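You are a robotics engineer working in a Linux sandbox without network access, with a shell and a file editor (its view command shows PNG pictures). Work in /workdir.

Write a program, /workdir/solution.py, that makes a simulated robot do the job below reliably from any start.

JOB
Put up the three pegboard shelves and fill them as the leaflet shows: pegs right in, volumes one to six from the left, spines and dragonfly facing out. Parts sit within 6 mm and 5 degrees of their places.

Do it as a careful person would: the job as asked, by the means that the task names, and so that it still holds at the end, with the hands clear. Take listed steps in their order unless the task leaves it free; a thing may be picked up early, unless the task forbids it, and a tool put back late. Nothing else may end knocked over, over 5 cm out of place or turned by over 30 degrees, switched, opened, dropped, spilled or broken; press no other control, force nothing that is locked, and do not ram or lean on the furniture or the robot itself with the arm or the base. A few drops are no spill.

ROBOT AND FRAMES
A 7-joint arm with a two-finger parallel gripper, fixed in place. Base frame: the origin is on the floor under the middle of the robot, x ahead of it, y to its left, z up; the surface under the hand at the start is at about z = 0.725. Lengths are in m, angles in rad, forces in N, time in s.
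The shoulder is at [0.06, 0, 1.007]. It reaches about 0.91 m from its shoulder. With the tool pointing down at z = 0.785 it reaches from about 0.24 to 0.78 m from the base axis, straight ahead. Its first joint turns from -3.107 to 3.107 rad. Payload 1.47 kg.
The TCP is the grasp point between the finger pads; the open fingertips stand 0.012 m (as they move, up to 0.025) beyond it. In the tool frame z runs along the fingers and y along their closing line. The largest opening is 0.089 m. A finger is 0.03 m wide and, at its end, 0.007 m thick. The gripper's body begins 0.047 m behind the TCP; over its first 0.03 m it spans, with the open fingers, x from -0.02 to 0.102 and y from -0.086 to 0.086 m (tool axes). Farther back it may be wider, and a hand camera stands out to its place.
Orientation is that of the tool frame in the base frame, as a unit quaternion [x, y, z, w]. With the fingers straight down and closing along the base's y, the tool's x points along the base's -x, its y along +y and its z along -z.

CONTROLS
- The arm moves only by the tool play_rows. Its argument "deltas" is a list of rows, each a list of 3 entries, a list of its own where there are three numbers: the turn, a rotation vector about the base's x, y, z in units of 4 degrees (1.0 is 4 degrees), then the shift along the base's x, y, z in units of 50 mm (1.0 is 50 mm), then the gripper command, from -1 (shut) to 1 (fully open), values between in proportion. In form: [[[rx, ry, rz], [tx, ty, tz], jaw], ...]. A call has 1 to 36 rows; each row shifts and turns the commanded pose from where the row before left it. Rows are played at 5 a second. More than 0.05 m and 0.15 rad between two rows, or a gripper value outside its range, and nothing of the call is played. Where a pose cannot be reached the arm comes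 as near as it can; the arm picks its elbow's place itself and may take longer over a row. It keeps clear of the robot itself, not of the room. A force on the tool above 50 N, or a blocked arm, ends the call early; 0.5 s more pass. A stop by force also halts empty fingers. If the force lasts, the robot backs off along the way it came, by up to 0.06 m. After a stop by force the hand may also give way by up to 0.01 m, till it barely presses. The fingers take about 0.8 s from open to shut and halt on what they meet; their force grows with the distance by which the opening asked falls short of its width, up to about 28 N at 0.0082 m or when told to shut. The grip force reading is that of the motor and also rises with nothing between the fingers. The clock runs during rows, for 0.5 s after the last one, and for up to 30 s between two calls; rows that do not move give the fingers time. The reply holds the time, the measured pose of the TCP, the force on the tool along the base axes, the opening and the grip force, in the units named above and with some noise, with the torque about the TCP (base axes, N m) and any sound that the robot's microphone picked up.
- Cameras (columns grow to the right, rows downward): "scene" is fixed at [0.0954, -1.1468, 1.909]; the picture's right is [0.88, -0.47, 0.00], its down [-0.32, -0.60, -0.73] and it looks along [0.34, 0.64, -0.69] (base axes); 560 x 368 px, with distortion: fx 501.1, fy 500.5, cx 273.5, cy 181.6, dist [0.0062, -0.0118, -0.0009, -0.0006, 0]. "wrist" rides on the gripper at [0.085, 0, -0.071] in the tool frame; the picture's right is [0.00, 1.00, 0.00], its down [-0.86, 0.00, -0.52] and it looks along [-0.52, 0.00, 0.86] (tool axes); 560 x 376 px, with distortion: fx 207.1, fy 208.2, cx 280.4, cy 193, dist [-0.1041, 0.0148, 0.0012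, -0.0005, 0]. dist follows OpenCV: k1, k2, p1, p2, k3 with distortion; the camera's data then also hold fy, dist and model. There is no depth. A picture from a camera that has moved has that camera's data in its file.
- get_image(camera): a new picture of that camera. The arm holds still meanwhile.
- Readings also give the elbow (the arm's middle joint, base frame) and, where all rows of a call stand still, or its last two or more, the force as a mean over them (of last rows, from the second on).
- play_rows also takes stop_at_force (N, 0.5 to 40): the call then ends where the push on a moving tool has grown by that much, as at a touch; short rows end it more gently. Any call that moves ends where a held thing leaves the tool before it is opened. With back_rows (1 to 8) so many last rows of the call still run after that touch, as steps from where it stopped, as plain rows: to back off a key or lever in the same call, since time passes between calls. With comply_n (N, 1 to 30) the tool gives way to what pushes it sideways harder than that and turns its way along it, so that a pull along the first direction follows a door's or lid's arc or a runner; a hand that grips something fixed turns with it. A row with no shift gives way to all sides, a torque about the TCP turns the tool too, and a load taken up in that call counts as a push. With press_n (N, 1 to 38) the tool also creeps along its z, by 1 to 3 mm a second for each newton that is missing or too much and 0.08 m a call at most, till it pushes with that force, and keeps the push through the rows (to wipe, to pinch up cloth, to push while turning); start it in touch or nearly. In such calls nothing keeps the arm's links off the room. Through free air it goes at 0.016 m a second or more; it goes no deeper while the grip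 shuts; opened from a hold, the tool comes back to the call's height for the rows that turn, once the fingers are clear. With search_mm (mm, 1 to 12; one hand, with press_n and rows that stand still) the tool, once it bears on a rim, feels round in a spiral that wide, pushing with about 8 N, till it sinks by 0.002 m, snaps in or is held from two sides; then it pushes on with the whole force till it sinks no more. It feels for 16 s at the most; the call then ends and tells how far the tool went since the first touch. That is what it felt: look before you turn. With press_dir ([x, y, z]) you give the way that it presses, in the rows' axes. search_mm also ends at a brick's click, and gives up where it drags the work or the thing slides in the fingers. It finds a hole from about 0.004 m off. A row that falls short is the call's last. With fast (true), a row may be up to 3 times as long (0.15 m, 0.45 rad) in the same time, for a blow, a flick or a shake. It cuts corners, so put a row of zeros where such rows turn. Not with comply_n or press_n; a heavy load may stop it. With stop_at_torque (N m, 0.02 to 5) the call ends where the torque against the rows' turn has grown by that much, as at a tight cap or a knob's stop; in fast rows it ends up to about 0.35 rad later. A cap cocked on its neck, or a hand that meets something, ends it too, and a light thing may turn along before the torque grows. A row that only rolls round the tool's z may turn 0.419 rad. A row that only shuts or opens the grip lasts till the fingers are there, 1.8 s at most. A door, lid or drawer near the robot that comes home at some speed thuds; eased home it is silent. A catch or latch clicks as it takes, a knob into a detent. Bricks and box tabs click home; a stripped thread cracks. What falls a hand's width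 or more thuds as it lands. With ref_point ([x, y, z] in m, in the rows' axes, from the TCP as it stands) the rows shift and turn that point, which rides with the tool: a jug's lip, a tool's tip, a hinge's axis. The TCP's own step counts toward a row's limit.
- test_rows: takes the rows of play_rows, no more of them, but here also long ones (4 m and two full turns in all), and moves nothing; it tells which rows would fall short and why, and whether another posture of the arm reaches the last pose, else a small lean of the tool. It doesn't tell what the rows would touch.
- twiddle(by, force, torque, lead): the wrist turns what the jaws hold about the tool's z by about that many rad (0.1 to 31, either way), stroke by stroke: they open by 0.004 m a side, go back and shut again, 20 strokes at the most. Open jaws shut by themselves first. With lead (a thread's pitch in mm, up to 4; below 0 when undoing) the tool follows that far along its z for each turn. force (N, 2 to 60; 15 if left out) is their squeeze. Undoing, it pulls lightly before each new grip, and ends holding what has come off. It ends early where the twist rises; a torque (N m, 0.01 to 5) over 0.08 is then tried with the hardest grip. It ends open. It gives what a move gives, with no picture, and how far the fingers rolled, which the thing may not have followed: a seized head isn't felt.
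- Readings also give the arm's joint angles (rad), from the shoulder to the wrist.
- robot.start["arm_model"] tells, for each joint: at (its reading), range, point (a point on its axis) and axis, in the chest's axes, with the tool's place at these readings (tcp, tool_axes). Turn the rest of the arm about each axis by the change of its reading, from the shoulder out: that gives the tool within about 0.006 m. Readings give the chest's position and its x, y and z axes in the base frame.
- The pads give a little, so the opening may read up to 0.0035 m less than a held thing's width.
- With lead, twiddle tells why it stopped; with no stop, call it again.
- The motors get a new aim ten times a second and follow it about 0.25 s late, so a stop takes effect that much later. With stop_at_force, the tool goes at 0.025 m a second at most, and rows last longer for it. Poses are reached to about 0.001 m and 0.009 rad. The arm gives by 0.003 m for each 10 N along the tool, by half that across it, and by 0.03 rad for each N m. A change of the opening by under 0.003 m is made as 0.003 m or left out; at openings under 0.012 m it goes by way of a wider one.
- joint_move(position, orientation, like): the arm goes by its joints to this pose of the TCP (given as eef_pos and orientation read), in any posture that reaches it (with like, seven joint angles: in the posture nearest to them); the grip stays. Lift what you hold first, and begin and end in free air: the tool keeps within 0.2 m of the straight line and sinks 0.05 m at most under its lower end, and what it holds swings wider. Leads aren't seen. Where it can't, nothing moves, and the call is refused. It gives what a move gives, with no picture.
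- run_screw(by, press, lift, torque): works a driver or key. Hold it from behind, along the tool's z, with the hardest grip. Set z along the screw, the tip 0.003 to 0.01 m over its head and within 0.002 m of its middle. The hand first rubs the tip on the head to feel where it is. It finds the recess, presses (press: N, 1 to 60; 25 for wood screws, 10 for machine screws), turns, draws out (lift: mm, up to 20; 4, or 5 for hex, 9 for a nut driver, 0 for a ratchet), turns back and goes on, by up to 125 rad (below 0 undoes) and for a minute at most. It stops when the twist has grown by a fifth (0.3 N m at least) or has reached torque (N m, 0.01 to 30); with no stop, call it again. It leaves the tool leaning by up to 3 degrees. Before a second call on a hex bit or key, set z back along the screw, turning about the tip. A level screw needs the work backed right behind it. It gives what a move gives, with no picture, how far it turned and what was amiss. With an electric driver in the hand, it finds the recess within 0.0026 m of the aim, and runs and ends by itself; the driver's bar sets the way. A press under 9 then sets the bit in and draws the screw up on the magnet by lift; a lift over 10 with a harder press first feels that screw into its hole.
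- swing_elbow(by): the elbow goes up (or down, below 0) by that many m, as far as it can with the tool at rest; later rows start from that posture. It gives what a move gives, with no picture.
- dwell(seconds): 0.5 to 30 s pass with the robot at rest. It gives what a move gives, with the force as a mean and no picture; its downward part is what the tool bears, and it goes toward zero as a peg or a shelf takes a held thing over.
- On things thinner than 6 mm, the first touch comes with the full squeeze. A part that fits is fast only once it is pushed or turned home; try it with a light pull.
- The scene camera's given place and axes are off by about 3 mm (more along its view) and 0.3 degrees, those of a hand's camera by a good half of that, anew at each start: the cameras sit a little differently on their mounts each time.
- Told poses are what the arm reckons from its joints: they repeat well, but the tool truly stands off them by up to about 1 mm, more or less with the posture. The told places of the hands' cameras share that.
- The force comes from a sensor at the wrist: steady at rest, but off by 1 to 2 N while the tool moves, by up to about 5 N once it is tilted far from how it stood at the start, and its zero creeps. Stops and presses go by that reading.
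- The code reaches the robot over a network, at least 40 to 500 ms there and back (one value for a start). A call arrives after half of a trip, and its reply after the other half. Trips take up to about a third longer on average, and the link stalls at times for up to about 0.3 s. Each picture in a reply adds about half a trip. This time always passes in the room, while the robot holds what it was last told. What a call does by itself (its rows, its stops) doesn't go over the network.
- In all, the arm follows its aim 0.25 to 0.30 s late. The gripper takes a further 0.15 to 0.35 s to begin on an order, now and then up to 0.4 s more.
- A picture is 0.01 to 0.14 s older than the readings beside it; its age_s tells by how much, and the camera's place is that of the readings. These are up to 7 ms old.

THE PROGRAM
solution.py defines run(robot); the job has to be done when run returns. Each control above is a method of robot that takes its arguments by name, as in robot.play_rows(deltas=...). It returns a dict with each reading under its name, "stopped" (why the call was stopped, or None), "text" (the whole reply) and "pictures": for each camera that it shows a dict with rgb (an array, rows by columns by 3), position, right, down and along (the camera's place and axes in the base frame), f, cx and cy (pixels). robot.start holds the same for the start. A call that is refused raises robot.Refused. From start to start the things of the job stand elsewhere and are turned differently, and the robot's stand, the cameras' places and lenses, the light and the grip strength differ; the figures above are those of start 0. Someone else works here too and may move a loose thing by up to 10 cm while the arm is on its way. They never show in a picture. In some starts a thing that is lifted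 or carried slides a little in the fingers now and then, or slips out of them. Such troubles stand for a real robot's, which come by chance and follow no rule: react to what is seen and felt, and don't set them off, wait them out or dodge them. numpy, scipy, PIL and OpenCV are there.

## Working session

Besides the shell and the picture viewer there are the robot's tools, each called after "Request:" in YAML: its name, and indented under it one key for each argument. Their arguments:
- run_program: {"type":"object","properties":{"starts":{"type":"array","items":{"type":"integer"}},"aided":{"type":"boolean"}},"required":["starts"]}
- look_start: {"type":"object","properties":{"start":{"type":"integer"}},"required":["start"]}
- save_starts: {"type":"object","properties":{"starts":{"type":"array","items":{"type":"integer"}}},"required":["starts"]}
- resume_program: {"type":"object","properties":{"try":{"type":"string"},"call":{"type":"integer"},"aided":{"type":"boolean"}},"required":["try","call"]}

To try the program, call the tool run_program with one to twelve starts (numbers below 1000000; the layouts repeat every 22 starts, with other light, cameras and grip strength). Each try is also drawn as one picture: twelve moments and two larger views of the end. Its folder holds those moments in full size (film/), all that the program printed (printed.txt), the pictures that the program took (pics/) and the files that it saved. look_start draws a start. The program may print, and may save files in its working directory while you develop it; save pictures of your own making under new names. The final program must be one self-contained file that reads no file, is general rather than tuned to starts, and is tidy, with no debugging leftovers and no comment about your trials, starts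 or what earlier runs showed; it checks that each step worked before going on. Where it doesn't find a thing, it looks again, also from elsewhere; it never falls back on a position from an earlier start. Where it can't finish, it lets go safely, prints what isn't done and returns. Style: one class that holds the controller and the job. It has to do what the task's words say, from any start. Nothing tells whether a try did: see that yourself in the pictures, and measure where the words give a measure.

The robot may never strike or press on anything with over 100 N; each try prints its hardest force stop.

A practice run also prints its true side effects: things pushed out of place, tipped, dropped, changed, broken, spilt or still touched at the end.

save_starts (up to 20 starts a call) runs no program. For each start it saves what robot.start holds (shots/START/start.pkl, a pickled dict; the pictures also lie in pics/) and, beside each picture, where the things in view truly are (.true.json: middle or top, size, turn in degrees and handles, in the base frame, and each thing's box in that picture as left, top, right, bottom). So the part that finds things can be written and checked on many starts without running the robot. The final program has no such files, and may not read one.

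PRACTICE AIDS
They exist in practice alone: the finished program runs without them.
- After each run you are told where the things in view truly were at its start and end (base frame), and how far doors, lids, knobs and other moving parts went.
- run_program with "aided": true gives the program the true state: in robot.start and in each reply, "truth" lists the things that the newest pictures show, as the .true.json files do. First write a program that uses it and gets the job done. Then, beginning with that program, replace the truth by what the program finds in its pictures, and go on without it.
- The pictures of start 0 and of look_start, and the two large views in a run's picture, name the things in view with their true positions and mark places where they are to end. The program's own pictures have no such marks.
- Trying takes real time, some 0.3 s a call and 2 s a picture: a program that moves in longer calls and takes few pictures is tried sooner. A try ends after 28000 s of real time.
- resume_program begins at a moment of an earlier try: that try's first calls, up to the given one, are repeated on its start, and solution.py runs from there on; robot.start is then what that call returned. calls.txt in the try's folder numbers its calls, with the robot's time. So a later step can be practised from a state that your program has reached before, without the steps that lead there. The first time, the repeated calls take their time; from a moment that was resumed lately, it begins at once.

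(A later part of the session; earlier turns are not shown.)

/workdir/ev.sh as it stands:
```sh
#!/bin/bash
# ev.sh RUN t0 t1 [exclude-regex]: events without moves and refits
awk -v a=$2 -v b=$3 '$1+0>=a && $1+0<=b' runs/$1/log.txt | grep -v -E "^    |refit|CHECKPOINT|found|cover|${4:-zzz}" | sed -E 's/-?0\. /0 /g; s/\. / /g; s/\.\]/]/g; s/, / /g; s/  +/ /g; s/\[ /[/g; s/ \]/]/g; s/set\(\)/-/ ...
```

```bash
cd /workdir && cat src/b_init.py
```

```text
class ShelfJob:
    """The arm's controller, the eye and the job itself. A step that fails raises RuntimeError."""

    def __init__(self, robot):
        self.robot = robot
        self.random = np.random.default_rng(0)
        self.mount = np.eye(4)
        self.cast = np.zeros(3)
        self.masks = {}
        self.board = None
        self.fixed = np.concatenate([boxes_mm((190, 1200, -1500, 800, 600, TABLE / MM)), OWN_BASE])
        self.things = []
        self.stuck = set()
        self.held = None
        self.doubt = None
        self.parkings = 0
        self.jaw = 1.0
        self.read_arm(robot.start)
        self.note(robot.start)
        self.planned = self.q

    # -------------------------------------------------------------- kinematics

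    def read_arm(self, start):
        model = start['arm_model']
        chest = np.eye(4)
        chest[:3] = np.c_[np.transpose(start['chest axes']), start['chest position']]
        self.joints_at, self.limits = np.array(model['at']), np.array(model['range']).T
        self.points = carried(chest, np.array(model['point']))
        self.axes = unit(np.array(model['axis']) @ chest[:3, :3].T)
        self.screws = np.zeros((7, 4, 4))
        self.screws[:, :3, :3] = np.cross(np.eye(3), self.axes[:, None])
        self.screws[:, :3, 3] = np.cross(self.points, self.axes)
        self.tool_at = chest @ shift(model['tcp']) @ turn(
            Rotation.from_matrix(np.transpose(model['tool_axes'])).as_rotvec())
        links = []
        for _, origin, y, z, span in ARM_LINKS:
            frame = shift(self.points[origin])
            frame[:3, :3] = np.c_[np.cross(self.axes[y], self.axes[z]), self.axes[y], self.axes[z]]
            links.append(posed(frame, boxes_mm(span)))
        self.link_boxes = links

    def chain(self, q):
        """The motion of each link for a stack of postures."""
        angle = (np.atleast_2d(q) - self.joints_at).T[..., None, None]
        steps = (np.eye(4) + np.sin(angle) * self.screws[:, None]
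                 + (1 - np.cos(angle)) * (self.screws @ self.screws)[:, None])
        return np.array(list(itertools.accumulate(steps, np.matmul)))

    def tool_of(self, q):
        return self.chain(q)[6] @ self.tool_at

    def jacobian(self, q):
        links = self.chain(q)
        tool = links[6] @ self.tool_at
        axes = np.einsum('jnab,jb->nja', links[..., :3, :3], self.axes)
        points = np.einsum('jnab,jb->nja', links[..., :3, :3], self.points) + links[..., :3, 3].swapaxes(0, 1)
        return tool, np.concatenate([np.cross(axes, tool[:, None, :3, 3] - points), LEVER * axes], 2).swapaxes(1, 2)

    def solve(self, T, q, rounds):
        """Steps a stack of postures toward a tool pose by the least joint motion; tells which got there."""
        for _ in range(rounds + 1):
            tool, J = self.jacobian(q)
            miss = np.c_[T[:3, 3] - tool[:, :3, 3],
                         LEVER * Rotation.from_matrix(T[:3, :3] @ tool[:, :3, :3].swapaxes(1, 2)).as_rotvec()]
            there = np.linalg.norm(miss, axis=1) < 0.0005
            if there.all():
                break
            step = (J.swapaxes(1, 2) @ np.linalg.solve(J @ J.swapaxes(1, 2) + 1e-4 * np.eye(6), miss[..., None]))[..., 0]
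            step *= np.minimum(1, 0.4 / (np.abs(step).max(1, keepdims=True) + 1e-9))
            q = np.clip(q + step, self.limits[0] + 0.04, self.limits[1] - 0.04)
        return q, there

    def strain(self, q):
        """A cost for postures near a joint's end, near a singularity or with the elbow swung far out."""
        room = np.minimum(q - self.limits[0], self.limits[1] - q)
        weakest = np.linalg.svd(self.jacobian(q)[1], compute_uv=False)[:, -1]
        return (6 * np.maximum(0.35 - room, 0).sum(1) + 40 * np.maximum(0.075 - weakest, 0)
                + 0.8 * np.maximum(np.abs(q[:, 2]) - 0.6, 0) + 2 * np.maximum(-0.9 - q[:, 1], 0))

    def arm_boxes(self, q):
        links = self.chain(q)
        return np.concatenate([posed(links[entry[0]], box) for entry, box in zip(ARM_LINKS, self.link_boxes)], 1)

    # ------------------------------------------------------------------ motion

    def note(self, reply):
        self.T = shift(reply['eef_pos']) @ turn(Rotation.from_quat(reply['orientation']).as_rotvec())
        self.q = np.array(reply['joint angles'], float)
        self.force = np.array(reply['wrist_force'], float)
        self.width = reply['gripper_width']
        self.stopped = reply['stopped']
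        self.reply = reply  #D
        return reply

    def row(self, twist=np.zeros(6)):
        return [(twist[3:] / (4 * DEG)).tolist(), (twist[:3] / 0.05).tolist(), self.jaw]

    def play(self, rows, **options):
        self.note(self.robot.play_rows(deltas=rows, **options))
        self.log('play', len(rows), options)  #D
        return not self.stopped

    def glide(self, path, step=0.03, **options):
        """Goes through the tool poses without a halt; false if something stopped the move."""
        poses = self.swept([self.T, *path], step)
        rows = [self.row(twist_between(a, b)) for a, b in zip(poses, poses[1:])]
        return all(self.play(rows[k:k + 36], **options) for k in range(0, len(rows), 36))

    def move(self, *path, **options):
        """Goes from one tool pose to the next in straight lines; false if something stopped the move."""
        return all(self.glide([goal], **options) for goal in path)

    def arrive(self, T, step=0.03):
        """Moves to a pose in free air and takes out what is left of the error."""
        def distance():
            return np.linalg.norm(twist_between(self.T, T) * (1, 1, 1, 0.1, 0.1, 0.1))

        if distance() > 0.003 and not self.move(T, step=step):
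            return False
        return distance() < 0.001 or self.move(twisted(self.T, 0.7 * twist_between(self.T, T)))

    def set_jaws(self, width):
        jaw = float(np.clip(2 * width / OPENING - 1, -1, 1))
        if jaw != self.jaw:
            self.jaw = jaw
            self.play([self.row()])
            for _ in range(2):
                if width > 0 and abs(self.width - width) > 0.003:
                    self.play([self.row()] * 2)

    def swing(self, q):
        """A joint move to a posture; false if it was refused or stopped."""
        T = self.tool_of(q)[0]
        try:
            self.note(self.robot.joint_move(position=T[:3, 3].tolist(), like=q.tolist(),
                                            orientation=Rotation.from_matrix(T[:3, :3]).as_quat().tolist()))
        except self.robot.Refused:
            self.log('refused', q.round(2), T[:3, 3].round(3))  #D
            return False
        self.log('swing', 'like', q.round(2), 'off', np.abs(q - self.q).max().round(2))  #D
        return not self.stopped

    def look(self):
        reply = self.robot.get_image(camera='wrist')
        self.truth = reply.get('truth')  #D
        self.audit()  #D
        return self.view_from(reply['pictures']['wrist'])

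    # --------------------------------------------------------------- clearance

    def world(self, *left_out):
        """All boxes but those of the given things, each with its thing's name if that may be set aside."""
        things = [thing for thing in self.things if thing.T is not None and thing is not self.held
                  and not any(thing is other for other in left_out)]
        return Record(boxes=np.concatenate([self.fixed] + [posed(thing.T, thing.shape.box) for thing in things]),
                      owners=[None] * len(self.fixed)
                      + [thing.name if thing.movable and thing.name not in self.stuck else None for thing in things])

    @staticmethod
    def swept(path, step=0.015):
        poses = [path[0]]
        for start, goal in zip(path, path[1:]):
            way = twist_between(start, goal)
            count = int(max(np.linalg.norm(way[:3]), np.linalg.norm(way[3:]) * LEVER) / step) + 1
            poses += [twisted(start, way * (k + 1) / count) for k in range(count)]
        return np.array(poses)

    @staticmethod
    def judge(boxes, world, need=0.0):
        """What the boxes would touch (None stands for anything fixed), and a cost for near misses."""
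        gaps = box_gaps(boxes, world.boxes, np.max(need) + 0.015) - need
        return {world.owners[k] for k in np.nonzero(gaps < 0)[0]}, float((1 - np.maximum(gaps, 0) / 0.015).sum())

    def hand_clash(self, path, width, world):
        hand = hand_boxes(width)
        hand[:, 3, :3] += HAND_MARGINS[:, None]
        return self.judge(posed(self.swept(path), hand), world)

    def airborne(self):
        """The hand and its load as boxes in the tool frame."""
        load = [posed(self.held.grip, self.held.shape.box)] if self.held else []
        return np.concatenate([hand_boxes(self.width)] + load)

    def follow(self, q, path):
        """The postures that rows along a path lead through, for a stack of first postures."""
        trail, fine = [], np.ones(len(q), bool)
        for T in self.swept(path, 0.03):
            before = q
            q, there = self.solve(T, q, 4)
            fine &= there & (np.abs(q - before).max(1) < 0.4)
            trail.append(q)
            if not fine.any():
                break
        return np.stack(trail, 1), fine

    def trail_cost(self, trail, world):
        touched, near = self.judge(self.arm_boxes(trail), world, ARM_MARGIN)
        return touched, self.strain(trail).max() + 0.3 * near

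    def postures(self, path, world, draws=40):
        """Postures at a path's first pose from which rows can follow it, as (blockers, cost, posture)."""
        key = max(path, key=lambda T: np.linalg.norm(carried(T, -0.25 * EZ) - self.points[1]))
        place = next(k for k, T in enumerate(path) if T is key)
        seeds = self.random.uniform([-0.7, -0.3, -0.5, 0.7, -2.9, -1.2, -2.5], [0.7, 0.8, 0.5, 2.0, 2.9, 2.0, 2.5],
                                    (draws, 7))
        seeds[::4, 4] *= 0.2
        seeds[:, 0] += np.arctan2(*(carried(key, -0.2 * EZ) - self.points[0])[1::-1])
        q, there = self.solve(key, np.vstack([self.q, self.planned, seeds]), 30)
        if not there.any():
            return []
        trail, fine = self.follow(q[there], path[place::-1])
        if not fine.any():
            return []
        trail, fine = self.follow(trail[fine, -1], path)
        trail, found = trail[fine], []
        for each in trail:
            touched, cost = self.trail_cost(each, world)
            if None not in touched:
                found.append((touched, cost + 0.1 * np.abs(each[0] - self.q).sum(), each[0]))
        return sorted(found, key=lambda entry: 10 * len(entry[0]) + entry[1])

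    @staticmethod
    def leeway(boxes, world, wanted):
        """The clearance to keep from each box of the world: as wanted, or less where the boxes are nearer already."""
        gaps = box_gaps(boxes, world.boxes)
        return np.minimum(wanted, np.minimum(0.7 * gaps, gaps - 0.001))

    def joint_line_clear(self, a, b, world, needs):
        line = np.linspace(a, b, int(np.abs(b - a).max() / 0.05) + 2)
        return not (self.judge(posed(self.tool_of(line), self.airborne()), world, needs[0])[0]
                    or self.judge(self.arm_boxes(line), world, needs[1])[0])

    def joint_route(self, goal, world):
        """Postures that lead to the goal by clear straight lines in joint space, or None."""
        ends = np.array([self.q, goal])
        needs = (self.leeway(posed(self.tool_of(ends), self.airborne()), world, 0.025),
                 self.leeway(self.arm_boxes(ends), world, 2 * ARM_MARGIN))
        if self.joint_line_clear(*ends, world, needs):
            return [goal]
        for count in (1,) * 40 + (2,) * 80:
            share = np.linspace(0, 1, count + 2)[1:-1, None] if count == 1 else np.array([[0.1], [0.9]])
            vias = ends[0] + share * (ends[1] - ends[0]) + self.random.normal(0, 0.2, (count, 7))
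            vias[:, 1] -= self.random.uniform(0.1, 0.8)
            vias[:, 3] += self.random.uniform(-0.4, 0.4)
            route = [self.q, *np.clip(vias, self.limits[0] + 0.15, self.limits[1] - 0.15), goal]
            if self.strain(np.array(route[1:-1])).max() < 3 and all(
                    self.joint_line_clear(a, b, world, needs) for a, b in zip(route, route[1:])):
                return route[1:]
        return None

    def next_leg(self, goal):
        """As much of the joint line to the goal as keeps the tool near its own straight line."""
        for share in (1, 0.7, 0.5, 0.35, 0.25):
            end = self.q + share * (goal - self.q)
            places = self.tool_of(np.linspace(self.q, end, 15))[:, :3, 3]
            if (np.linalg.norm(places - np.linspace(places[0], places[-1], 15), axis=1).max() < 0.14
                    and places[:, 2].min() > places[[0, -1], 2].min() - 0.035):
                break
        return end

    def travel(self, goal, world):
        """Goes to a posture by joint moves, with a new route wherever the arm takes up another posture than asked."""
        route = self.joint_route(goal, world)
        for _ in range(20):
            if not route:
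                return route is not None
            leg = self.next_leg(route[0])
            if not self.swing(leg):
                break
            if np.abs(self.q - leg).max() > 0.3:
                route = self.joint_route(goal, world)
            elif np.allclose(leg, route[0]):
                route = route[1:]
        return False

    def rows_cost(self, path, world):
        """What it costs the arm to follow a path by rows from its present posture; infinite if it cannot."""
        trail, fine = self.follow(self.q[None], [self.T] + path)
        touched, cost = self.trail_cost(trail[0], world) if fine[0] else (True, 0)
        return np.inf if touched else cost

    def routes(self, A, B, boxes, world):
        """The arcs round the shoulder on which boxes on the tool get clear from one pose to another, lowest first."""
        centre = shift(*self.points[0, :2])
        bearings = [np.arctan2(*(T[:2, 3] - centre[:2, 3])[::-1]) for T in (A, B)]
        start, end = (turn(-EZ * bearing) @ inverse(centre) @ T for bearing, T in zip(bearings, (A, B)))
        ways = [twist_between(start, end)]
        angle = np.linalg.norm(ways[0][3:])
        if angle > 1.8:
            ways.append(np.r_[ways[0][:3], ways[0][3:] * (1 - 2 * np.pi / angle)])
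        need = self.leeway(posed(np.array([A, B]), boxes), world, 0.03)
        count = 2 if np.linalg.norm(twist_between(A, B) * (1, 1, 1, LEVER, LEVER, LEVER)) < 0.15 else 8
        for (up, inward), way in itertools.product(DETOURS, ways):
            shares = np.arange(1, count + 1) / count
            route = [centre @ turn(EZ * np.interp(share, (0, 1), bearings))
                     @ moved(twisted(start, way * share), -inward * bump, 0, up * bump)
                     for share, bump in zip(shares, np.minimum(1, 4 * np.minimum(shares, 1 - shares)))]
            if not self.judge(posed(self.swept([A] + route, 0.025), boxes), world, need)[0]:
                yield route

    def go_by_rows(self, path, around, limit):
        """Goes to a path's first pose by rows, if that is clear and leaves the arm fit for the rest."""
        world, best = self.world(), None
        for route in itertools.islice(self.routes(self.T, path[0], self.airborne(), world), 5):
            cost = max(self.rows_cost(route, world), self.rows_cost(route + path, around))
            if cost < limit:
                best, limit = route, cost - 0.5
                if cost < 1:
                    break
        if best is None:
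            return False
        arrived = self.glide(best, 0.032 if self.held else 0.042)
        self.check_load()
        return arrived and self.rows_cost(path, around) < limit + 2.5

    def go_by_joints(self, path, around):
        """Goes to a path's first pose by joint moves, trying one sort of posture after another."""
        tried = []
        for touched, cost, q in self.postures(path, around, 160):
            if touched or len(tried) > 3 or any(np.abs(q - other).max() < 0.5 for other in tried):
                continue
            tried.append(q)
            arrived = self.travel(q, self.world())
            self.check_load()
            if arrived and self.rows_cost(path, around) < cost + 1.5:
                return True
        return False

    def rise(self, height):
        """Lifts the tool, and draws it in where the arm would be too stretched; false if it cannot."""
        world, inward = self.world(), unit((self.points[1] - self.T[:3, 3]) * (1, 1, 0))
        need = np.minimum(self.leeway(posed(self.T, self.airborne()), world, 0.0), -0.002)
        for way in (EZ, unit(EZ + 0.5 * inward), unit(EZ + 1.5 * inward), inward):
            goal = moved(self.T, way * height)
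            if (not self.judge(posed(self.swept([self.T, goal])[1:], self.airborne()), world, need)[0]
                    and self.rows_cost([goal], world) < 8):
                return self.move(goal, step=0.02)
        return False

    def go_to_start(self, path, thing=None):
        """Brings the tool to a path's first pose, in a posture from which rows can follow the path with the thing.

        A load goes by rows if it can. Joint moves need more room, so where refused they begin and end higher up.
        """
        around, inward = self.world(thing), unit((self.points[1] - path[0][:3, 3]) * (1, 1, 0))
        if self.go_by_rows(path, around, 7 if self.held else 1) or self.go_by_joints(path, around):
            return
        for height, back in ((0.06, 0.02), (0.1, 0.08), (0.16, 0.02), (0.2, 0.1)):
            entry = [moved(path[0], height * EZ + back * inward)] + path
            if self.T[2, 3] < TABLE + 0.4:
                self.rise(0.06)
                self.check_load()
            if self.go_by_rows(path, around, 4):
                return
            if self.go_by_joints(entry, around) and self.move(path[0]):
                return
        self.check_load()
        raise RuntimeError('the arm found no way there')
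```

```bash
cd /workdir && cat src/f_plan.py
```

```text
    # ---------------------------------------------------------------- planning

    def on_board(self, T, x=0.0, y=0.0, z=0.0):
        """The pose shifted along the pegboard's axes."""
        return moved(T, self.board[:3, :3] @ (x, y, z))

    def stretch(self, T):
        """How far the wrist is from the shoulder."""
        return np.linalg.norm(carried(T, -WRIST * EZ) - self.points[1])

    @staticmethod
    def foot(thing, T):
        """The point under a thing's middle at the height of its lowest edge."""
        return np.r_[T[:2, 3], T[2, 3] + (thing.shape.edges[:, :3] @ T[2, :3]).min()]

    def shelved(self, thing, T):
        """Whether a thing at T is up at the pegboard, and not on the table."""
        return self.foot(thing, T)[2] > TABLE + 0.06 and carried(inverse(self.board), T[:3, 3])[0] > -0.125

    def ways(self, thing, T, at, style='straight'):
        """The tool's ways to its pose at a thing at T, with the thing and without it; each is far, near and at."""
        def path(*offsets):
            return [self.on_board(at, *offset) for offset in offsets] + [at]

        def along_pads(way):
            return moved(at, unit(way - at[:3, 1] * (way @ at[:3, 1])) * 0.066)

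        back, out = -at[:3, 2], -self.board[:3, 0]
        if not self.shelved(thing, T):
            foot = self.foot(thing, T)
            aside, lift = {'straight': (0 * EZ, 0.05 * EZ), 'drawn out': (0.14 * out, 0.11 * out + 0.02 * EZ),
                           'slanted': (0.12 * unit(back * (1, 1, 0)), 0.05 * unit(back + 0.3 * EZ))}[style]
            high = moved(raised(shift(foot + 0.06 * EZ), TABLE + 0.165), aside)
            for lean in np.arange(0, 37, 6) * DEG:
                far = high @ turn(np.cross(unit(foot - self.points[1]), EZ) * lean) @ shift(-foot) @ at
                if self.stretch(far) < EASY_REACH:
                    break
            return [far, moved(at, lift), at], [far, along_pads(back if style == 'drawn out' else lift), at]
        if thing.kind == 'peg':
            return (path((-0.14, 0, max(0.0, CRUISE - at[2, 3])), (-0.056, 0, 0)),
                    path((-0.09, 0, 0.06), (-0.045, 0, 0.03)))
        if thing.kind.endswith('board'):
            over = max(0.03, 0.98 - at[2, 3])
            return path((-0.13, 0, over), (-0.02, 0, 0.025)), path((-0.1, 0, over / 2), (-0.07, 0, 0))
        side = -0.007 * (thing.kind == 'book' and abs(at[2, 1]) < 0.1)
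        return (path((-0.12, side, 0.06), (0, side, 0.03)),
                [self.on_board(at, -0.11, 0, 0.077), along_pads(out + 0.7 * EZ), at])

    @staticmethod
    def squared(T, pick):
        """Where a thing at T will stand once the fingers have shut on it."""
        return T @ pick.lean

    def pick_ways(self, thing, pick):
        T = self.squared(thing.T, pick)
        return (self.ways(thing, T, T @ pick.hold.T, pick.style)[0],
                self.ways(thing, T, thing.T @ pick.entry, pick.style)[1])

    def new_pick(self, hold, lean, entry, width, cost):
        return Record(hold=hold, lean=lean, entry=entry, width=width, cost=cost, blockers=set(),
                      checks=[self.check_grasp, self.check_pick, self.check_arm])

    @staticmethod
    def weariness(thing, at):
        """A cost for the tries at about a tool pose that have been in vain."""
        return sum(2.5 for T in thing.vain if np.linalg.norm((at - T)[:3] * (0.04, 0.04, 0.04, 1)) < 0.02)

    def pinches(self, thing, final):
        """The holds within reach on a thing as it stands, each with the turn that suits the thing to it and a cost."""
        count, T = SYMMETRY.get(thing.kind, 1), thing.T
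        floor = self.foot(thing, T)[2] if self.shelved(thing, T) and thing.kind != 'peg' else TABLE
        for hold, k in itertools.product(grasps(thing.kind, final), range(count)):
            flip = turn(EZ * 2 * np.pi * k / count)
            at, cost = T @ flip @ hold.T, hold.cost
            level = abs(at[2, 1]) < 0.5
            sunk = max(0.0, floor + 0.003 - (at[2, 3] + 0.024 * at[2, 2] - 0.0155 * abs(at[2, 0]))) * level
            if at[2, 2] > 0.1 or sunk > (0.012 if final else 0.016) or self.stretch(at) > FULL_REACH + 0.04:
                continue
            if not final:
                cost += 0.8 * (1 + at[2, 2]) * level + 10 * np.linalg.norm(carried(at, PAD * EZ)[:2] - T[:2, 3])
            for more in (0, 0.009) if level and not final and T[2, 2] < 0.99 else (0,):
                lifted = inverse(T @ flip) @ moved(at, z=sunk + more)
                if not more or (np.abs(carried(lifted, 0.011 * EZ)) < thing.shape.half).all():
                    yield Record(T=lifted, width=hold.width) if sunk + more else hold, flip, cost + 50 * sunk + 120 * more

    def picks(self, thing, final):
        """The ways to take a thing that are within reach, not yet checked for room."""
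        T, found = thing.T, []
        twists = [np.multiply(twist, way * DEG) for twist in TWISTS.get(thing.kind, ()) for way in (1, -1)]
        for hold, flip, cost in self.pinches(thing, final):
            at = T @ flip @ hold.T
            found.append(self.new_pick(hold, flip, flip @ hold.T, hold.width, cost))
            pad, ahead = shift(carried(at, PAD * EZ)), np.cross(at[:3, 1], EZ)
            for yaw, tip in twists if np.abs(T[2, :3]).max() > 0.99 and abs(at[2, 1]) < 0.1 else ():
                lean = (inverse(T) @ pad @ turn(EZ * yaw) @ turn(ahead * np.sign(ahead @ T[:3, 3]) * tip)
                        @ inverse(pad) @ T @ flip)
                found.append(self.new_pick(hold, lean, lean @ hold.T, hold.width + 0.05 * np.hypot(yaw, tip),
                                           cost + 1 + 7 * abs(yaw) + 20 * abs(tip)))
        for scoop in scoops(thing.kind) if thing.kind in SLABS and not final else ():
            if T[2, :3] @ scoop.up > 0.7 and (T @ scoop.entry)[2, 2] < 0.1:
                found.append(self.new_pick(scoop.hold, scoop.lean, scoop.entry, scoop.width, scoop.cost))
        for pick in found:
            pick.cost += self.weariness(thing, T @ pick.entry)
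        return found

    def load_clash(self, thing, path, hold, world):
        load = posed(inverse(hold.T), thing.shape.box)
        need = np.minimum(self.leeway(posed(path[2], load), world, 0.0), -0.002)
        far_off = np.linalg.norm((path[1] - path[2])[:3, 3]) > 0.08
        return self.judge(posed(self.swept(path[:2 + far_off]), load), world, need)[0]

    def check_grasp(self, thing, pick, world):
        at = thing.T @ pick.entry
        pick.blockers = {None} if self.stretch(at) > FULL_REACH else self.hand_clash(
            [at], min(pick.width + ROOMS[-1], OPENING), world)[0]

    def check_pick(self, thing, pick, world):
        """Gives a pick the path and the opening that meet the least."""
        rated = []
        for (fee, pick.style), room in itertools.product(self.styles(thing), ROOMS):
            loaded, empty = self.pick_ways(thing, pick)
            if abs((empty[1] - empty[2])[:3, 3] @ empty[2][:3, 2]) < 0.01:
                continue
            opening = min(pick.width + room, OPENING)
            touched, near = self.hand_clash(empty + loaded[2:], opening, world)
            touched |= self.hand_clash(loaded, pick.hold.width, world)[0] | self.load_clash(thing, loaded, pick.hold, world)
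            rated.append(Record(cost=pick.cost + 0.5 * near + fee + 150 * (ROOMS[0] - room), blockers=touched,
                                style=pick.style, opening=opening, path=empty + loaded[::-1]))
            if not touched:
                break
        vars(pick).update(vars(min(rated, key=self.price, default=Record(blockers={None}))))

    def styles(self, thing):
        """The ways in which a thing may be lifted, with their fees."""
        if self.shelved(thing, thing.T):
            return [(0, 'straight')]
        close = carried(inverse(self.board), thing.T[:3, 3])[0] > -0.2
        return [(0, 'straight'), (0.5, 'slanted')] + [(2, 'drawn out')] * int(close)

    @staticmethod
    def release_width(thing, width):
        return min(width + (0.022 if thing.kind.endswith('board') else 0.013), OPENING)

    def check_place(self, thing, place, world):
        """Gives a place its path, and finds what stands in that."""
        at = place.T @ place.hold.T
        if at[2, 2] > 0.1 or self.stretch(at) > FULL_REACH:
            place.blockers = {None}
            return
        loaded, empty = self.ways(thing, place.T, at)
        place.path = loaded + empty[1::-1]
        touched, near = self.hand_clash(place.path, self.release_width(thing, place.hold.width), world)
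        place.blockers = touched | self.load_clash(thing, loaded, place.hold, world)
        place.cost += 0.5 * near
        if place.blockers and place.spare:
            place.blockers = {None}

    def check_arm(self, thing, option, world):
        """Adds what the arm makes of an option's path."""
        touched, cost, option.q = (self.postures(option.path, world) or [({None}, 0.0, None)])[0]
        option.blockers = option.blockers | touched
        option.cost += 0.5 * cost

    def check_carry(self, thing, plan, world):
        """Joins a plan's pick and place by a route on which rows can carry the thing, or at a fee by joint moves."""
        hold, rated = plan.pick.hold, [Record(path=plan.pick.path, q=plan.pick.q, blockers=set(), cost=9.0)]
        boxes = np.concatenate([hand_boxes(hold.width), posed(inverse(hold.T), thing.shape.box)])
        for route in itertools.islice(self.routes(plan.pick.path[-1], plan.place.path[0], boxes, world), 3):
            path = plan.pick.path + route + plan.place.path
            for touched, cost, q in self.postures(path, world)[:1]:
                rated.append(Record(path=path, q=q, blockers=touched, cost=0.5 * cost))
            if self.price(rated[-1]) < 1.2:
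                break
        vars(plan).update(vars(min(rated, key=self.price)))

    @staticmethod
    def imagining(thing, T, planner):
        """What a planner makes of a thing at another pose."""
        here, thing.T = thing.T, T
        plan, thing.T = planner(thing), here
        return plan

    def check_onward(self, thing, plan, world):
        """Gives a plan's target a fee for how hard it would be for the next step's planner to take the thing on."""
        target = plan.targets[0]
        if not hasattr(target, 'fee'):
            onward = self.imagining(thing, target.T, plan.onward)
            target.fee = max(onward.pick.cost - 2.5, 0) if onward and not onward.pick.blockers else np.inf

    @staticmethod
    def price(*options, guess=0.9):
        """The options' costs, with a guess for the checks still to come and a fee for each thing in the way."""
        blockers = set().union(*(option.blockers for option in options))
        if None in blockers:
            return np.inf
        return 10 * len(blockers) + sum(option.cost + guess * len(getattr(option, 'checks', ())) for option in options)

    def suiting(self, hold, targets):
        """The targets at which a hold has the tool point down, and hardly back toward the robot."""
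        at = np.array([target.T for target in targets]).reshape(-1, 4, 4) @ hold.T
        outward = (at[:, :2, 2] * unit(at[:, :2, 3] - self.points[0, :2])).sum(1)
        return list(itertools.compress(targets, (at[:, 2, 2] < 0.1) & (outward > -0.55)))

    def cheapest(self, thing, picks, targets, onward=None):
        """The best plan from one of the picks to one of the targets.

        Each is checked only as far as is needed, and the longer that takes, the more those count that are nearly checked.
        """
        world, places, queue, order, effort = self.world(thing), {}, [], itertools.count(), 0

        def price(plan):
            return (self.price(plan, plan.pick, plan.place, guess=0.9 * (1 + effort // 50))
                    + getattr(plan.targets[0], 'fee', 0))

        def enter(plan):
            if price(plan) < np.inf:
                heapq.heappush(queue, (price(plan), next(order), plan))

        def propose(pick, targets):
            while targets:
                place = places.setdefault((id(pick.hold), len(targets)), Record(
                    **vars(targets[0]), hold=pick.hold, blockers=set(), checks=[self.check_place, self.check_arm]))
                if None not in place.blockers and getattr(targets[0], 'fee', 0) < np.inf:
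                    return enter(Record(pick=pick, place=place, targets=targets, fresh=True, cost=0.0, blockers=set(),
                                        onward=onward, checks=[self.check_onward] * bool(onward) + [self.check_carry]))
                targets = targets[1:]

        suited = {key: self.suiting(hold, targets) for key, hold in {id(pick.hold): pick.hold for pick in picks}.items()}
        for pick in picks:
            propose(pick, suited[id(pick.hold)])
        while queue and effort < 400:
            known, _, plan = heapq.heappop(queue)
            part = max(plan.pick, plan.place, key=lambda option: len(option.checks))
            part = part if part.checks else plan
            if price(plan) < known + 1e-6:
                if not part.checks:
                    plan.blockers = plan.blockers | plan.pick.blockers | plan.place.blockers
                    plan.cost = known
                    return plan
                effort += (part is plan) * 3 + (len(part.checks) == 1)
                part.checks.pop(0)(thing, part, world)
            if plan.fresh and None not in plan.pick.blockers and (len(plan.pick.checks) < 2 or price(plan) == np.inf):
                plan.fresh = False
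                propose(plan.pick, plan.targets[1:])
            enter(plan)
        return None

    def final_targets(self, thing):
        """A thing's place, and the spots from which it can be pushed there."""
        return [Record(T=self.on_board(thing.goal, x * MM) @ shift(y=y * MM), cost=cost, spare=False)
                for x, y, cost in ((0, 0, 0), *STANDOFFS.get(thing.kind, ()))]

    def plan_final(self, thing):
        return self.cheapest(thing, self.picks(thing, True), self.final_targets(thing))

    def room_for(self, *options):
        """The boxes that the hand and the arm sweep on the options' paths."""
        swept = []
        for option in options:
            swept += [posed(self.swept(option.path, 0.04), hand_boxes(0.05)),
                      self.arm_boxes(self.follow(option.q[None], option.path)[0][0, ::2])]
        return np.concatenate([boxes.reshape(-1, 4, 4) for boxes in swept])

    def free_spots(self, thing, stance, yaws, keep_free=(), count=30):
        """Targets on the table, away from the work, its edge and other things, with the stance turned to the robot."""
        places = grid_mm(np.arange(-560, -170, 30), np.arange(-800, 380, 30), [-self.foot(thing, stance)[2] / MM])
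        spots = carried(self.board, places)
        away = spots[:, :2] - self.points[0, :2]
        reach, others, found = np.linalg.norm(away, axis=1), self.world(thing).boxes[1:], []
        for yaw, fee in yaws.items():
            poses = np.tile(stance, (len(spots), 1, 1))
            bearings = np.arctan2(away[:, 1], away[:, 0]) + yaw * DEG
            poses[:, :3, :3] = Rotation.from_rotvec(np.outer(bearings, EZ)).as_matrix() @ stance[:3, :3]
            poses[:, :3, 3] = spots
            boxes = posed(shift(z=0.001) @ poses, thing.shape.box)[:, 0]
            room = box_gaps(others, boxes, 0.07)
            inside = places[:, 0] - np.abs(self.board[:3, 0] @ poses[:, :3, :3]) @ thing.shape.half - TABLE_EDGE
            fine = (0.27 < reach) & (reach < 0.8) & (room > 0.035) & (inside > 0.02)
            for swept in keep_free:
                fine &= box_gaps(swept, boxes, 0.02) > 0.015
            costs = (fee + 50 * (0.07 - room) + 2 * (places[:, 1] > -0.4) + 6 * np.abs(reach - 0.6)
                     + 25 * np.maximum(0.12 - inside, 0))
            kept = []
            for k in np.nonzero(fine)[0][np.argsort(costs[fine])]:
                if len(kept) < count and np.linalg.norm(spots[kept] - spots[k], axis=1).min(initial=1) > 0.055:
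                    kept.append(k)
            found += [Record(T=poses[k], spare=True, cost=costs[k]) for k in kept]
        return sorted(found, key=lambda spot: spot.cost)

    def spare_targets(self, thing, keep_free=()):
        """Lists of free spots with their fees: upright and turned to the robot, turned otherwise, in other stances."""
        upright = turn(EZ * (heading(thing.goal) - heading(self.board))) @ thing.shape.rest
        facing = (0, 30, -30, 60, -60, 90) if thing.kind.endswith('board') else (0,)
        yield 0, self.free_spots(thing, upright, {yaw: abs(yaw) / 90 for yaw in facing}, keep_free)
        yield 5, self.free_spots(thing, upright, ANY_YAW, keep_free, 5)
        for fee, stances in STOPOVERS.get(thing.kind, {}).items():
            spots = [spot for down in stances for spot in self.free_spots(thing, attitude(down), ANY_YAW, keep_free, 4)]
            yield fee, sorted(spots, key=lambda spot: spot.cost)

    def plan_aside(self, thing, for_regrip=False, keep_free=()):
        """A plan to stand a thing on a free spot; for a regrip, on one from which it can go on toward its place."""
        best, picks = None, self.picks(thing, False)
        reached = [fee for fee, stances in STOPOVERS.get(thing.kind, {}).items() if (thing.T[2, :3] @ np.transpose(stances) < -0.99).any()]
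        for fee, spots in self.spare_targets(thing, keep_free):
            if fee in reached or best and best.cost < fee + 14:
                break
            picks = [pick for pick in picks if None not in pick.blockers]
            plan = self.cheapest(thing, picks, spots, self.plan_final if for_regrip and not fee else None)
            if plan and not (best and best.cost < plan.cost + fee):
                best, plan.cost = plan, plan.cost + fee
        return best

    def plan_relay(self, thing, keep_free):
        """A plan to lay a fallen thing, just as it lies, on a free spot from which it can be stood up."""
        spots = self.free_spots(thing, attitude(-thing.T[2, :3]), ANY_YAW, keep_free, 3)
        return self.cheapest(thing, self.picks(thing, False), spots, self.plan_aside)

    def plan_push(self, thing, T, way):
        """A path on which the shut fingertips push a thing, low down, along one of the pegboard's axes to T."""
        world, half, along = self.world(thing), thing.shape.half, self.board[:3, :3] @ way
        travel = max(0.0, (T[:3, 3] - thing.T[:3, 3]) @ along)
        height = 0.0 if half[2] < 0.02 else (0.02 if way[0] else 0.016) - half[2]
        point = T[:3, 3] - along * (half @ np.abs(way)) + T[:3, 2] * height
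        if thing.kind == 'book':
            point -= self.board[:3, 1] * 0.003 * way[0]
        options = []
        for tilt, yaw, roll in itertools.product((57, 48, 67), way[1] * np.array([25, 15, 40]) if way[1] else (0,),
                                                 (0,) if thing.kind == 'peg' else (90, -90)):
            at = slant(tilt * DEG, heading(self.board) + yaw * DEG) @ turn(EZ * roll * DEG)
            at[:3, 3] = point - foremost(at, along)
            near = moved(at, -along * (travel + 0.012))
            path = [moved(near @ shift(z=-0.11), z=0.02), near, at]
            touched, cost = self.hand_clash(path[:2] + [moved(at, -along * 0.007)], 0.0, world)
            options.append(Record(path=path, blockers=touched, cost=0.3 * cost + abs(tilt - 57) / 20))
            if None not in touched:
                self.check_arm(thing, options[-1], world)
                if self.price(options[-1]) < 1.5:
                    break
        return min(options, key=self.price)
```

```bash
cd /workdir && ./ev.sh 031_start120 700 1500 "learn|grip " 170 | head -60; grep -E "^ +2(7[7-9]|8[0-9])\." runs/031_start127/log.txt | cut -c1-200
```

```text
700.8 TROUBLE the fingers did not get hold of the volume 4
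707.9 AUDIT cream  [0.64 -0.168 0.752] 138.0 87 nearest volume 4 [4 -6 -4] 
727.9 plan peg 5 None
727.9 plan peg 5 None
727.9 loose peg 5 None None
727.9 plan peg 6 None
727.9 plan peg 6 None
727.9 loose peg 6 None None
727.9 plan volume 4 (- 13.8 [0.344 -0.731] 'aside' [0.0 0.0 40.0] 'straight' [0.0 0.0 1.0] 0.042 [43.0 0.0 25.0] [0.46 -0.19 -0.87])
762.0 AUDIT oak peg [0.572 -0.135 0.748] -103.0 86 nearest peg 4 [23 -46 2] 
762.0 AUDIT cream  [0.658 -0.189 0.775] 138.0 92 nearest volume 4 [-6 -6 -2] HELD
765.4 AUDIT long walnut board [0.66 -0.387 0.784] -90.0 90 nearest long board [0 -7 1] 
765.4 AUDIT cream  [0.66 -0.188 0.936] 147.0 94 nearest volume 4 [-4 -5 -1] HELD
771.9 AUDIT cream  [0.346 -0.73 0.947] 67.0 10 nearest volume 4 [0 0 -7] HELD
781.8 released off [0 0 12.8 -0.2 -0.4 0.4]
795.2 AUDIT cream  [0.332 -0.725 0.79] 68.0 0 nearest volume 4 [-12 6 0] 
816.2 REMEASURE volume 4 [-13 5 0 0 0 1] up [0 0 1] 0.56  cream [0.7 0.3 0] yaw 0 tilt 0
816.2 plan volume 6 (- 3.6 [0.374 -0.581] 'aside' [0.0 0.0 0.0] 'straight' [0.0 0.0 1.0] 0.016 [-0.0 0.0 29.0] [0.0 -0.0 -1.0])
847.8 TROUBLE the volume 6 slipped out of the fingers
847.8 SEEK volume 6 [0.637 0.284 0.952]
856.2 AUDIT brown  [0.652 0.289 0.79] -95.0 0 nearest volume 1 [103 90 0] 
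873.2 sighted [0.652 0.288 0.79] 0.67 0.64
884.3 FOUND volume 6 [0.652 0.288 0.79] up [0 0 1] 0.69 [1 0 -0.07 0 1]  brown [0.5 0.9 0] yaw 0 tilt 0
884.3 plan peg 5 None
884.3 plan peg 5 None
884.3 loose peg 5 None None
884.3 plan peg 6 None
884.3 plan peg 6 None
884.3 loose peg 6 None None
884.3 plan volume 6 (- 4.2 [0.374 -0.581] 'aside' [0.0 0.0 0.0] 'straight' [0.0 0.0 1.0] 0.016 [-0.0 0.0 29.0] [0.0 0.0 -1.0])
915.5 SLID volume 6 1 0.44 0.55 [1 0 1 0 0 -0]  brown [-0.9 0.3 0.9] yaw 1 tilt 11
940.1 released off [0.1 0.7 -0.1 0.2 -0.1 0]
964.6 REMEASURE volume 6 [-1 0 0 0 0 0] up [0 0 1] 0.63  brown [0.7 1.8 0] yaw 0 tilt 0
964.6 plan peg 1 ({'vase' 'right bookend'} 25.2 [0.777 0.229] '' [0.0 0.0 0.0] 'straight' [0.0 0.0 1.0] 0.016 [-17.0 0.0 13.0] [0.74 0.0 -0.67])
964.6 plan right bookend (- 4.4 [0.494 -0.491] 'aside' [0.0 0.0 0.0] 'straight' [0.0 0.0 1.0] 0.016 [0.0 -5.0 17.0] [-0.0 0.0 -1.0])
1010.8 released off [-0.3 -0.9 -0.1 0 -0.1 -0.2]
1015.2 plan vase (- 6.1 [0.614 0.319] 'aside' [0.0 0.0 0.0] 'straight' [0.0 0.0 1.0] 0.016 [-0.0 0.0 48.0] [0.0 0.0 -1.0])
1056.9 released off [0.4 0.2 0.2 -0.1 0 0.2]
1061.5 plan peg 1 (- 4.1 [0.777 0.229] '' [0.0 0.0 0.0] 'straight' [0.0 0.0 1.0] 0.016 [-17.0 0.0 13.0] [0.74 0.0 -0.67])
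1097.8 peck 0.0 0.0 10.312467700012231
1100.5 peg depth 36.61252448372225
1103.8 sideways True [2 1.4 0.2]
1105.4 released off [-3.7 0.8 -1.1 0.4 0 -0.1]
1109.6 plan peg 5 None
1109.6 plan peg 5 None
1109.6 loose peg 5 None None
1109.6 plan peg 6 None
1109.6 plan peg 6 None
1109.6 loose peg 6 None None
1143.3 pushed peg 1 [1.1 1 0.7 -0.2 -0.2 0]
1146.6 plan peg 2 (- 4.5 [0.777 0.149] '' [0.0 0.0 0.0] 'straight' [0.0 0.0 1.0] 0.016 [-17.0 0.0 13.0] [0.74 -0.0 -0.67])
1178.2 peck 0.0 0.0 9.95577193617806
1180.9 peg depth 36.35588660095321
1184.3 sideways True [1.2 1.5 0.2]
1185.2 released off [-3.6 0.8 -0.9 0.4 0.2 0.5]
1202.5 pushed peg 2 [1.2 0.5 0.5 0.3 -0.3 0]
1205.1 plan peg 3 (- 5.7 [0.777 0.069] '' [0.0 0.0 0.0] 'straight' [0.0 0.0 1.0] 0.016 [-17.0 0.0 13.0] [0.74 0.0 -0.67])
1245.1 peck 0.0 0.0 9.922287727483877
1247.8 peg depth 36.82225765818327
1251.0 sideways True [0.6 1.6 -0.1]
    277.0 play 5 {} [0.3832, -0.6171, 0.9626] [-1.281, 0.602, 0.272, 1.33, -0.194, 0.948, 0.108] F [-0.6, 0.4, -1.5] w 0.0221 27.5 
    279.4 play 3 {} [0.3825, -0.6171, 1.0227] [-1.262, 0.588, 0.267, 1.178, -0.175, 1.112, 0.089] F [-0.5, 0.3, -1.4] w 0.0221 27.7 
    281.2 play 4 {} [0.3829, -0.6172, 1.0825] [-1.225, 0.63, 0.255, 0.932, -0.169, 1.311, 0.073] F [-0.5, 0.4, -1.5] w 0.0221 27.9 
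    283.0 play 3 {} [0.3706, -0.5934, 1.1364] [-1.222, 0.564, 0.251, 0.88, -0.152, 1.428, 0.065] F [-0.6, 0.6, -1.1] w 0.0221 27.6 
    286.3 swing like [-0.71  0.93 -0.87  1.47 -0.35  0.12  0.93] off 0.05 [0.2349, -0.7703, 0.953] [-0.726, 0.911, -0.831, 1.457, -0.312, 0.145, 0.883] F [0.1, 2.6, 1.3] w 0.0 22.8 the held thing left
    288.2 play 6 {} [0.2344, -0.7703, 0.9529] [-0.726, 0.911, -0.831, 1.457, -0.312, 0.147, 0.883] F [-0.4, 2.5, 1.4] w 0.0 22.3 
    289.4 play 3 {} [0.2347, -0.7702, 0.9927] [-0.738, 0.838, -0.805, 1.435, -0.314, 0.213, 0.82] F [-0.4, 2.3, 1.2] w 0.0 22.5 
```

```bash
cd /workdir && ./ev.sh 031_start120 380 701 "learn|grip " 170 | head -50; echo; ./ev.sh 031_start120 1251 1400 "learn|grip " 170 | head -20
```

```text
414.6 TROUBLE dropped volume 4
414.6 SEEK volume 4 [0.611 -0.27 0.983]
421.1 AUDIT oak peg [0.557 -0.142 0.759] -86.0 73 nearest peg 5 [8 -3 13] 
421.1 AUDIT oak peg [0.533 -0.209 0.74] 151.0 95 nearest peg 6 [-16 -17 -6] 
421.1 AUDIT cream  [0.623 -0.158 0.756] 148.0 85 nearest volume 5 [72 -299 -34] 
434.8 sighted [0.622 -0.158 0.756] 0.58 0.58
459.4 FOUND volume 4 [0.622 -0.159 0.756] up [0.35 0.93 0.08] 0.58 [1 0 -0.02 0 0]  cream [0.7 0.8 -0.2] yaw -14 tilt 85
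459.4 SEEK peg 5 [0.549 -0.139 0.746]
486.2 sighted [0.533 -0.209 0.74] 0.63 0.63
502.9 FOUND peg 5 [0.533 -0.21 0.74] up [0.08 0 1] 0.63 [1 0 -0.01 0 0]  oak p [0.4 0.6 0] yaw 17 tilt 95
502.9 SEEK peg 6 [0.549 -0.192 0.746]
529.0 sighted [0.574 0.031 0.755] 0.32 0.32
547.0 sighted [0.541 -0.33 0.83] 0.31 0.31
581.2 sighted [0.541 -0.274 0.842] 0.38 0.38
596.7 sighted [0.804 -0.218 0.735] 0.37 0.34
601.7 FOUND peg 6 [0.804 -0.218 0.735] up [0 0 1] 0.44 [1 0 -0.01 0 1]  oak p [-246.6 75.9 24.5] yaw 4 tilt 73
601.7 plan peg 5 None
601.7 plan peg 5 None
601.7 loose peg 5 None None
601.7 plan peg 6 None
601.7 plan peg 6 None
601.7 loose peg 6 None None
601.7 plan volume 4 (- 17.8 [0.344 -0.731] 'aside' [0.0 0.0 40.0] 'straight' [0.0 0.0 1.0] 0.025 [56.0 0.0 25.0] [0.49 -0.1 -0.87])
638.3 TROUBLE the fingers did not get hold of the volume 4
646.7 AUDIT oak peg [0.563 -0.148 0.754] -73.0 78 nearest peg 4 [14 -59 8] 
646.7 AUDIT cream  [0.637 -0.164 0.753] 147.0 88 nearest volume 4 [14 -5 -3] 
668.4 plan peg 5 None
668.4 plan peg 5 None
668.4 loose peg 5 None None
668.4 plan peg 6 None
668.4 plan peg 6 None
668.4 loose peg 6 None None
668.4 plan volume 4 (- 17.0 [0.344 -0.731] 'aside' [0.0 0.0 40.0] 'straight' [0.0 0.0 1.0] 0.031 [56.0 0.0 0.0] [0.47 -0.17 -0.87])
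700.8 TROUBLE the fingers did not get hold of the volume 4

1251.0 sideways True [0.6 1.6 -0.1]
1251.9 released off [-2.7 0.5 -1.1 0.1 -0.2 0.5]
1255.9 plan volume 5 (- 5.7 [0.464 -0.611] 'aside' [0.0 0.0 0.0] 'straight' [0.0 0.0 1.0] 0.016 [-2.0 0.0 51.0] [0.25 -0.07 -0.97])
1303.1 released off [-0.2 0 0.1 -0.1 -0.1 -0.3]
1325.6 pushed peg 3 [1.1 1.1 1.3 0.1 0.1 0]
1328.2 plan peg 4 (- 3.0 [0.777 -0.171] '' [0.0 0.0 180.0] 'straight' [0.0 0.0 1.0] 0.016 [-17.0 0.0 13.0] [0.74 -0.0 -0.67])
1343.8 TROUBLE the fingers did not get hold of the peg 4
1353.8 AUDIT oak peg [0.572 -0.134 0.748] -107.0 90 nearest peg 4 [22 -46 2] 
1370.7 plan peg 4 (- 6.7 [0.777 -0.171] '' [0.0 0.0 180.0] 'straight' [0.0 0.0 1.0] 0.016 [-17.0 0.0 13.0] [0.74 0.0 -0.67])
1390.4 TROUBLE the fingers did not get hold of the peg 4
```

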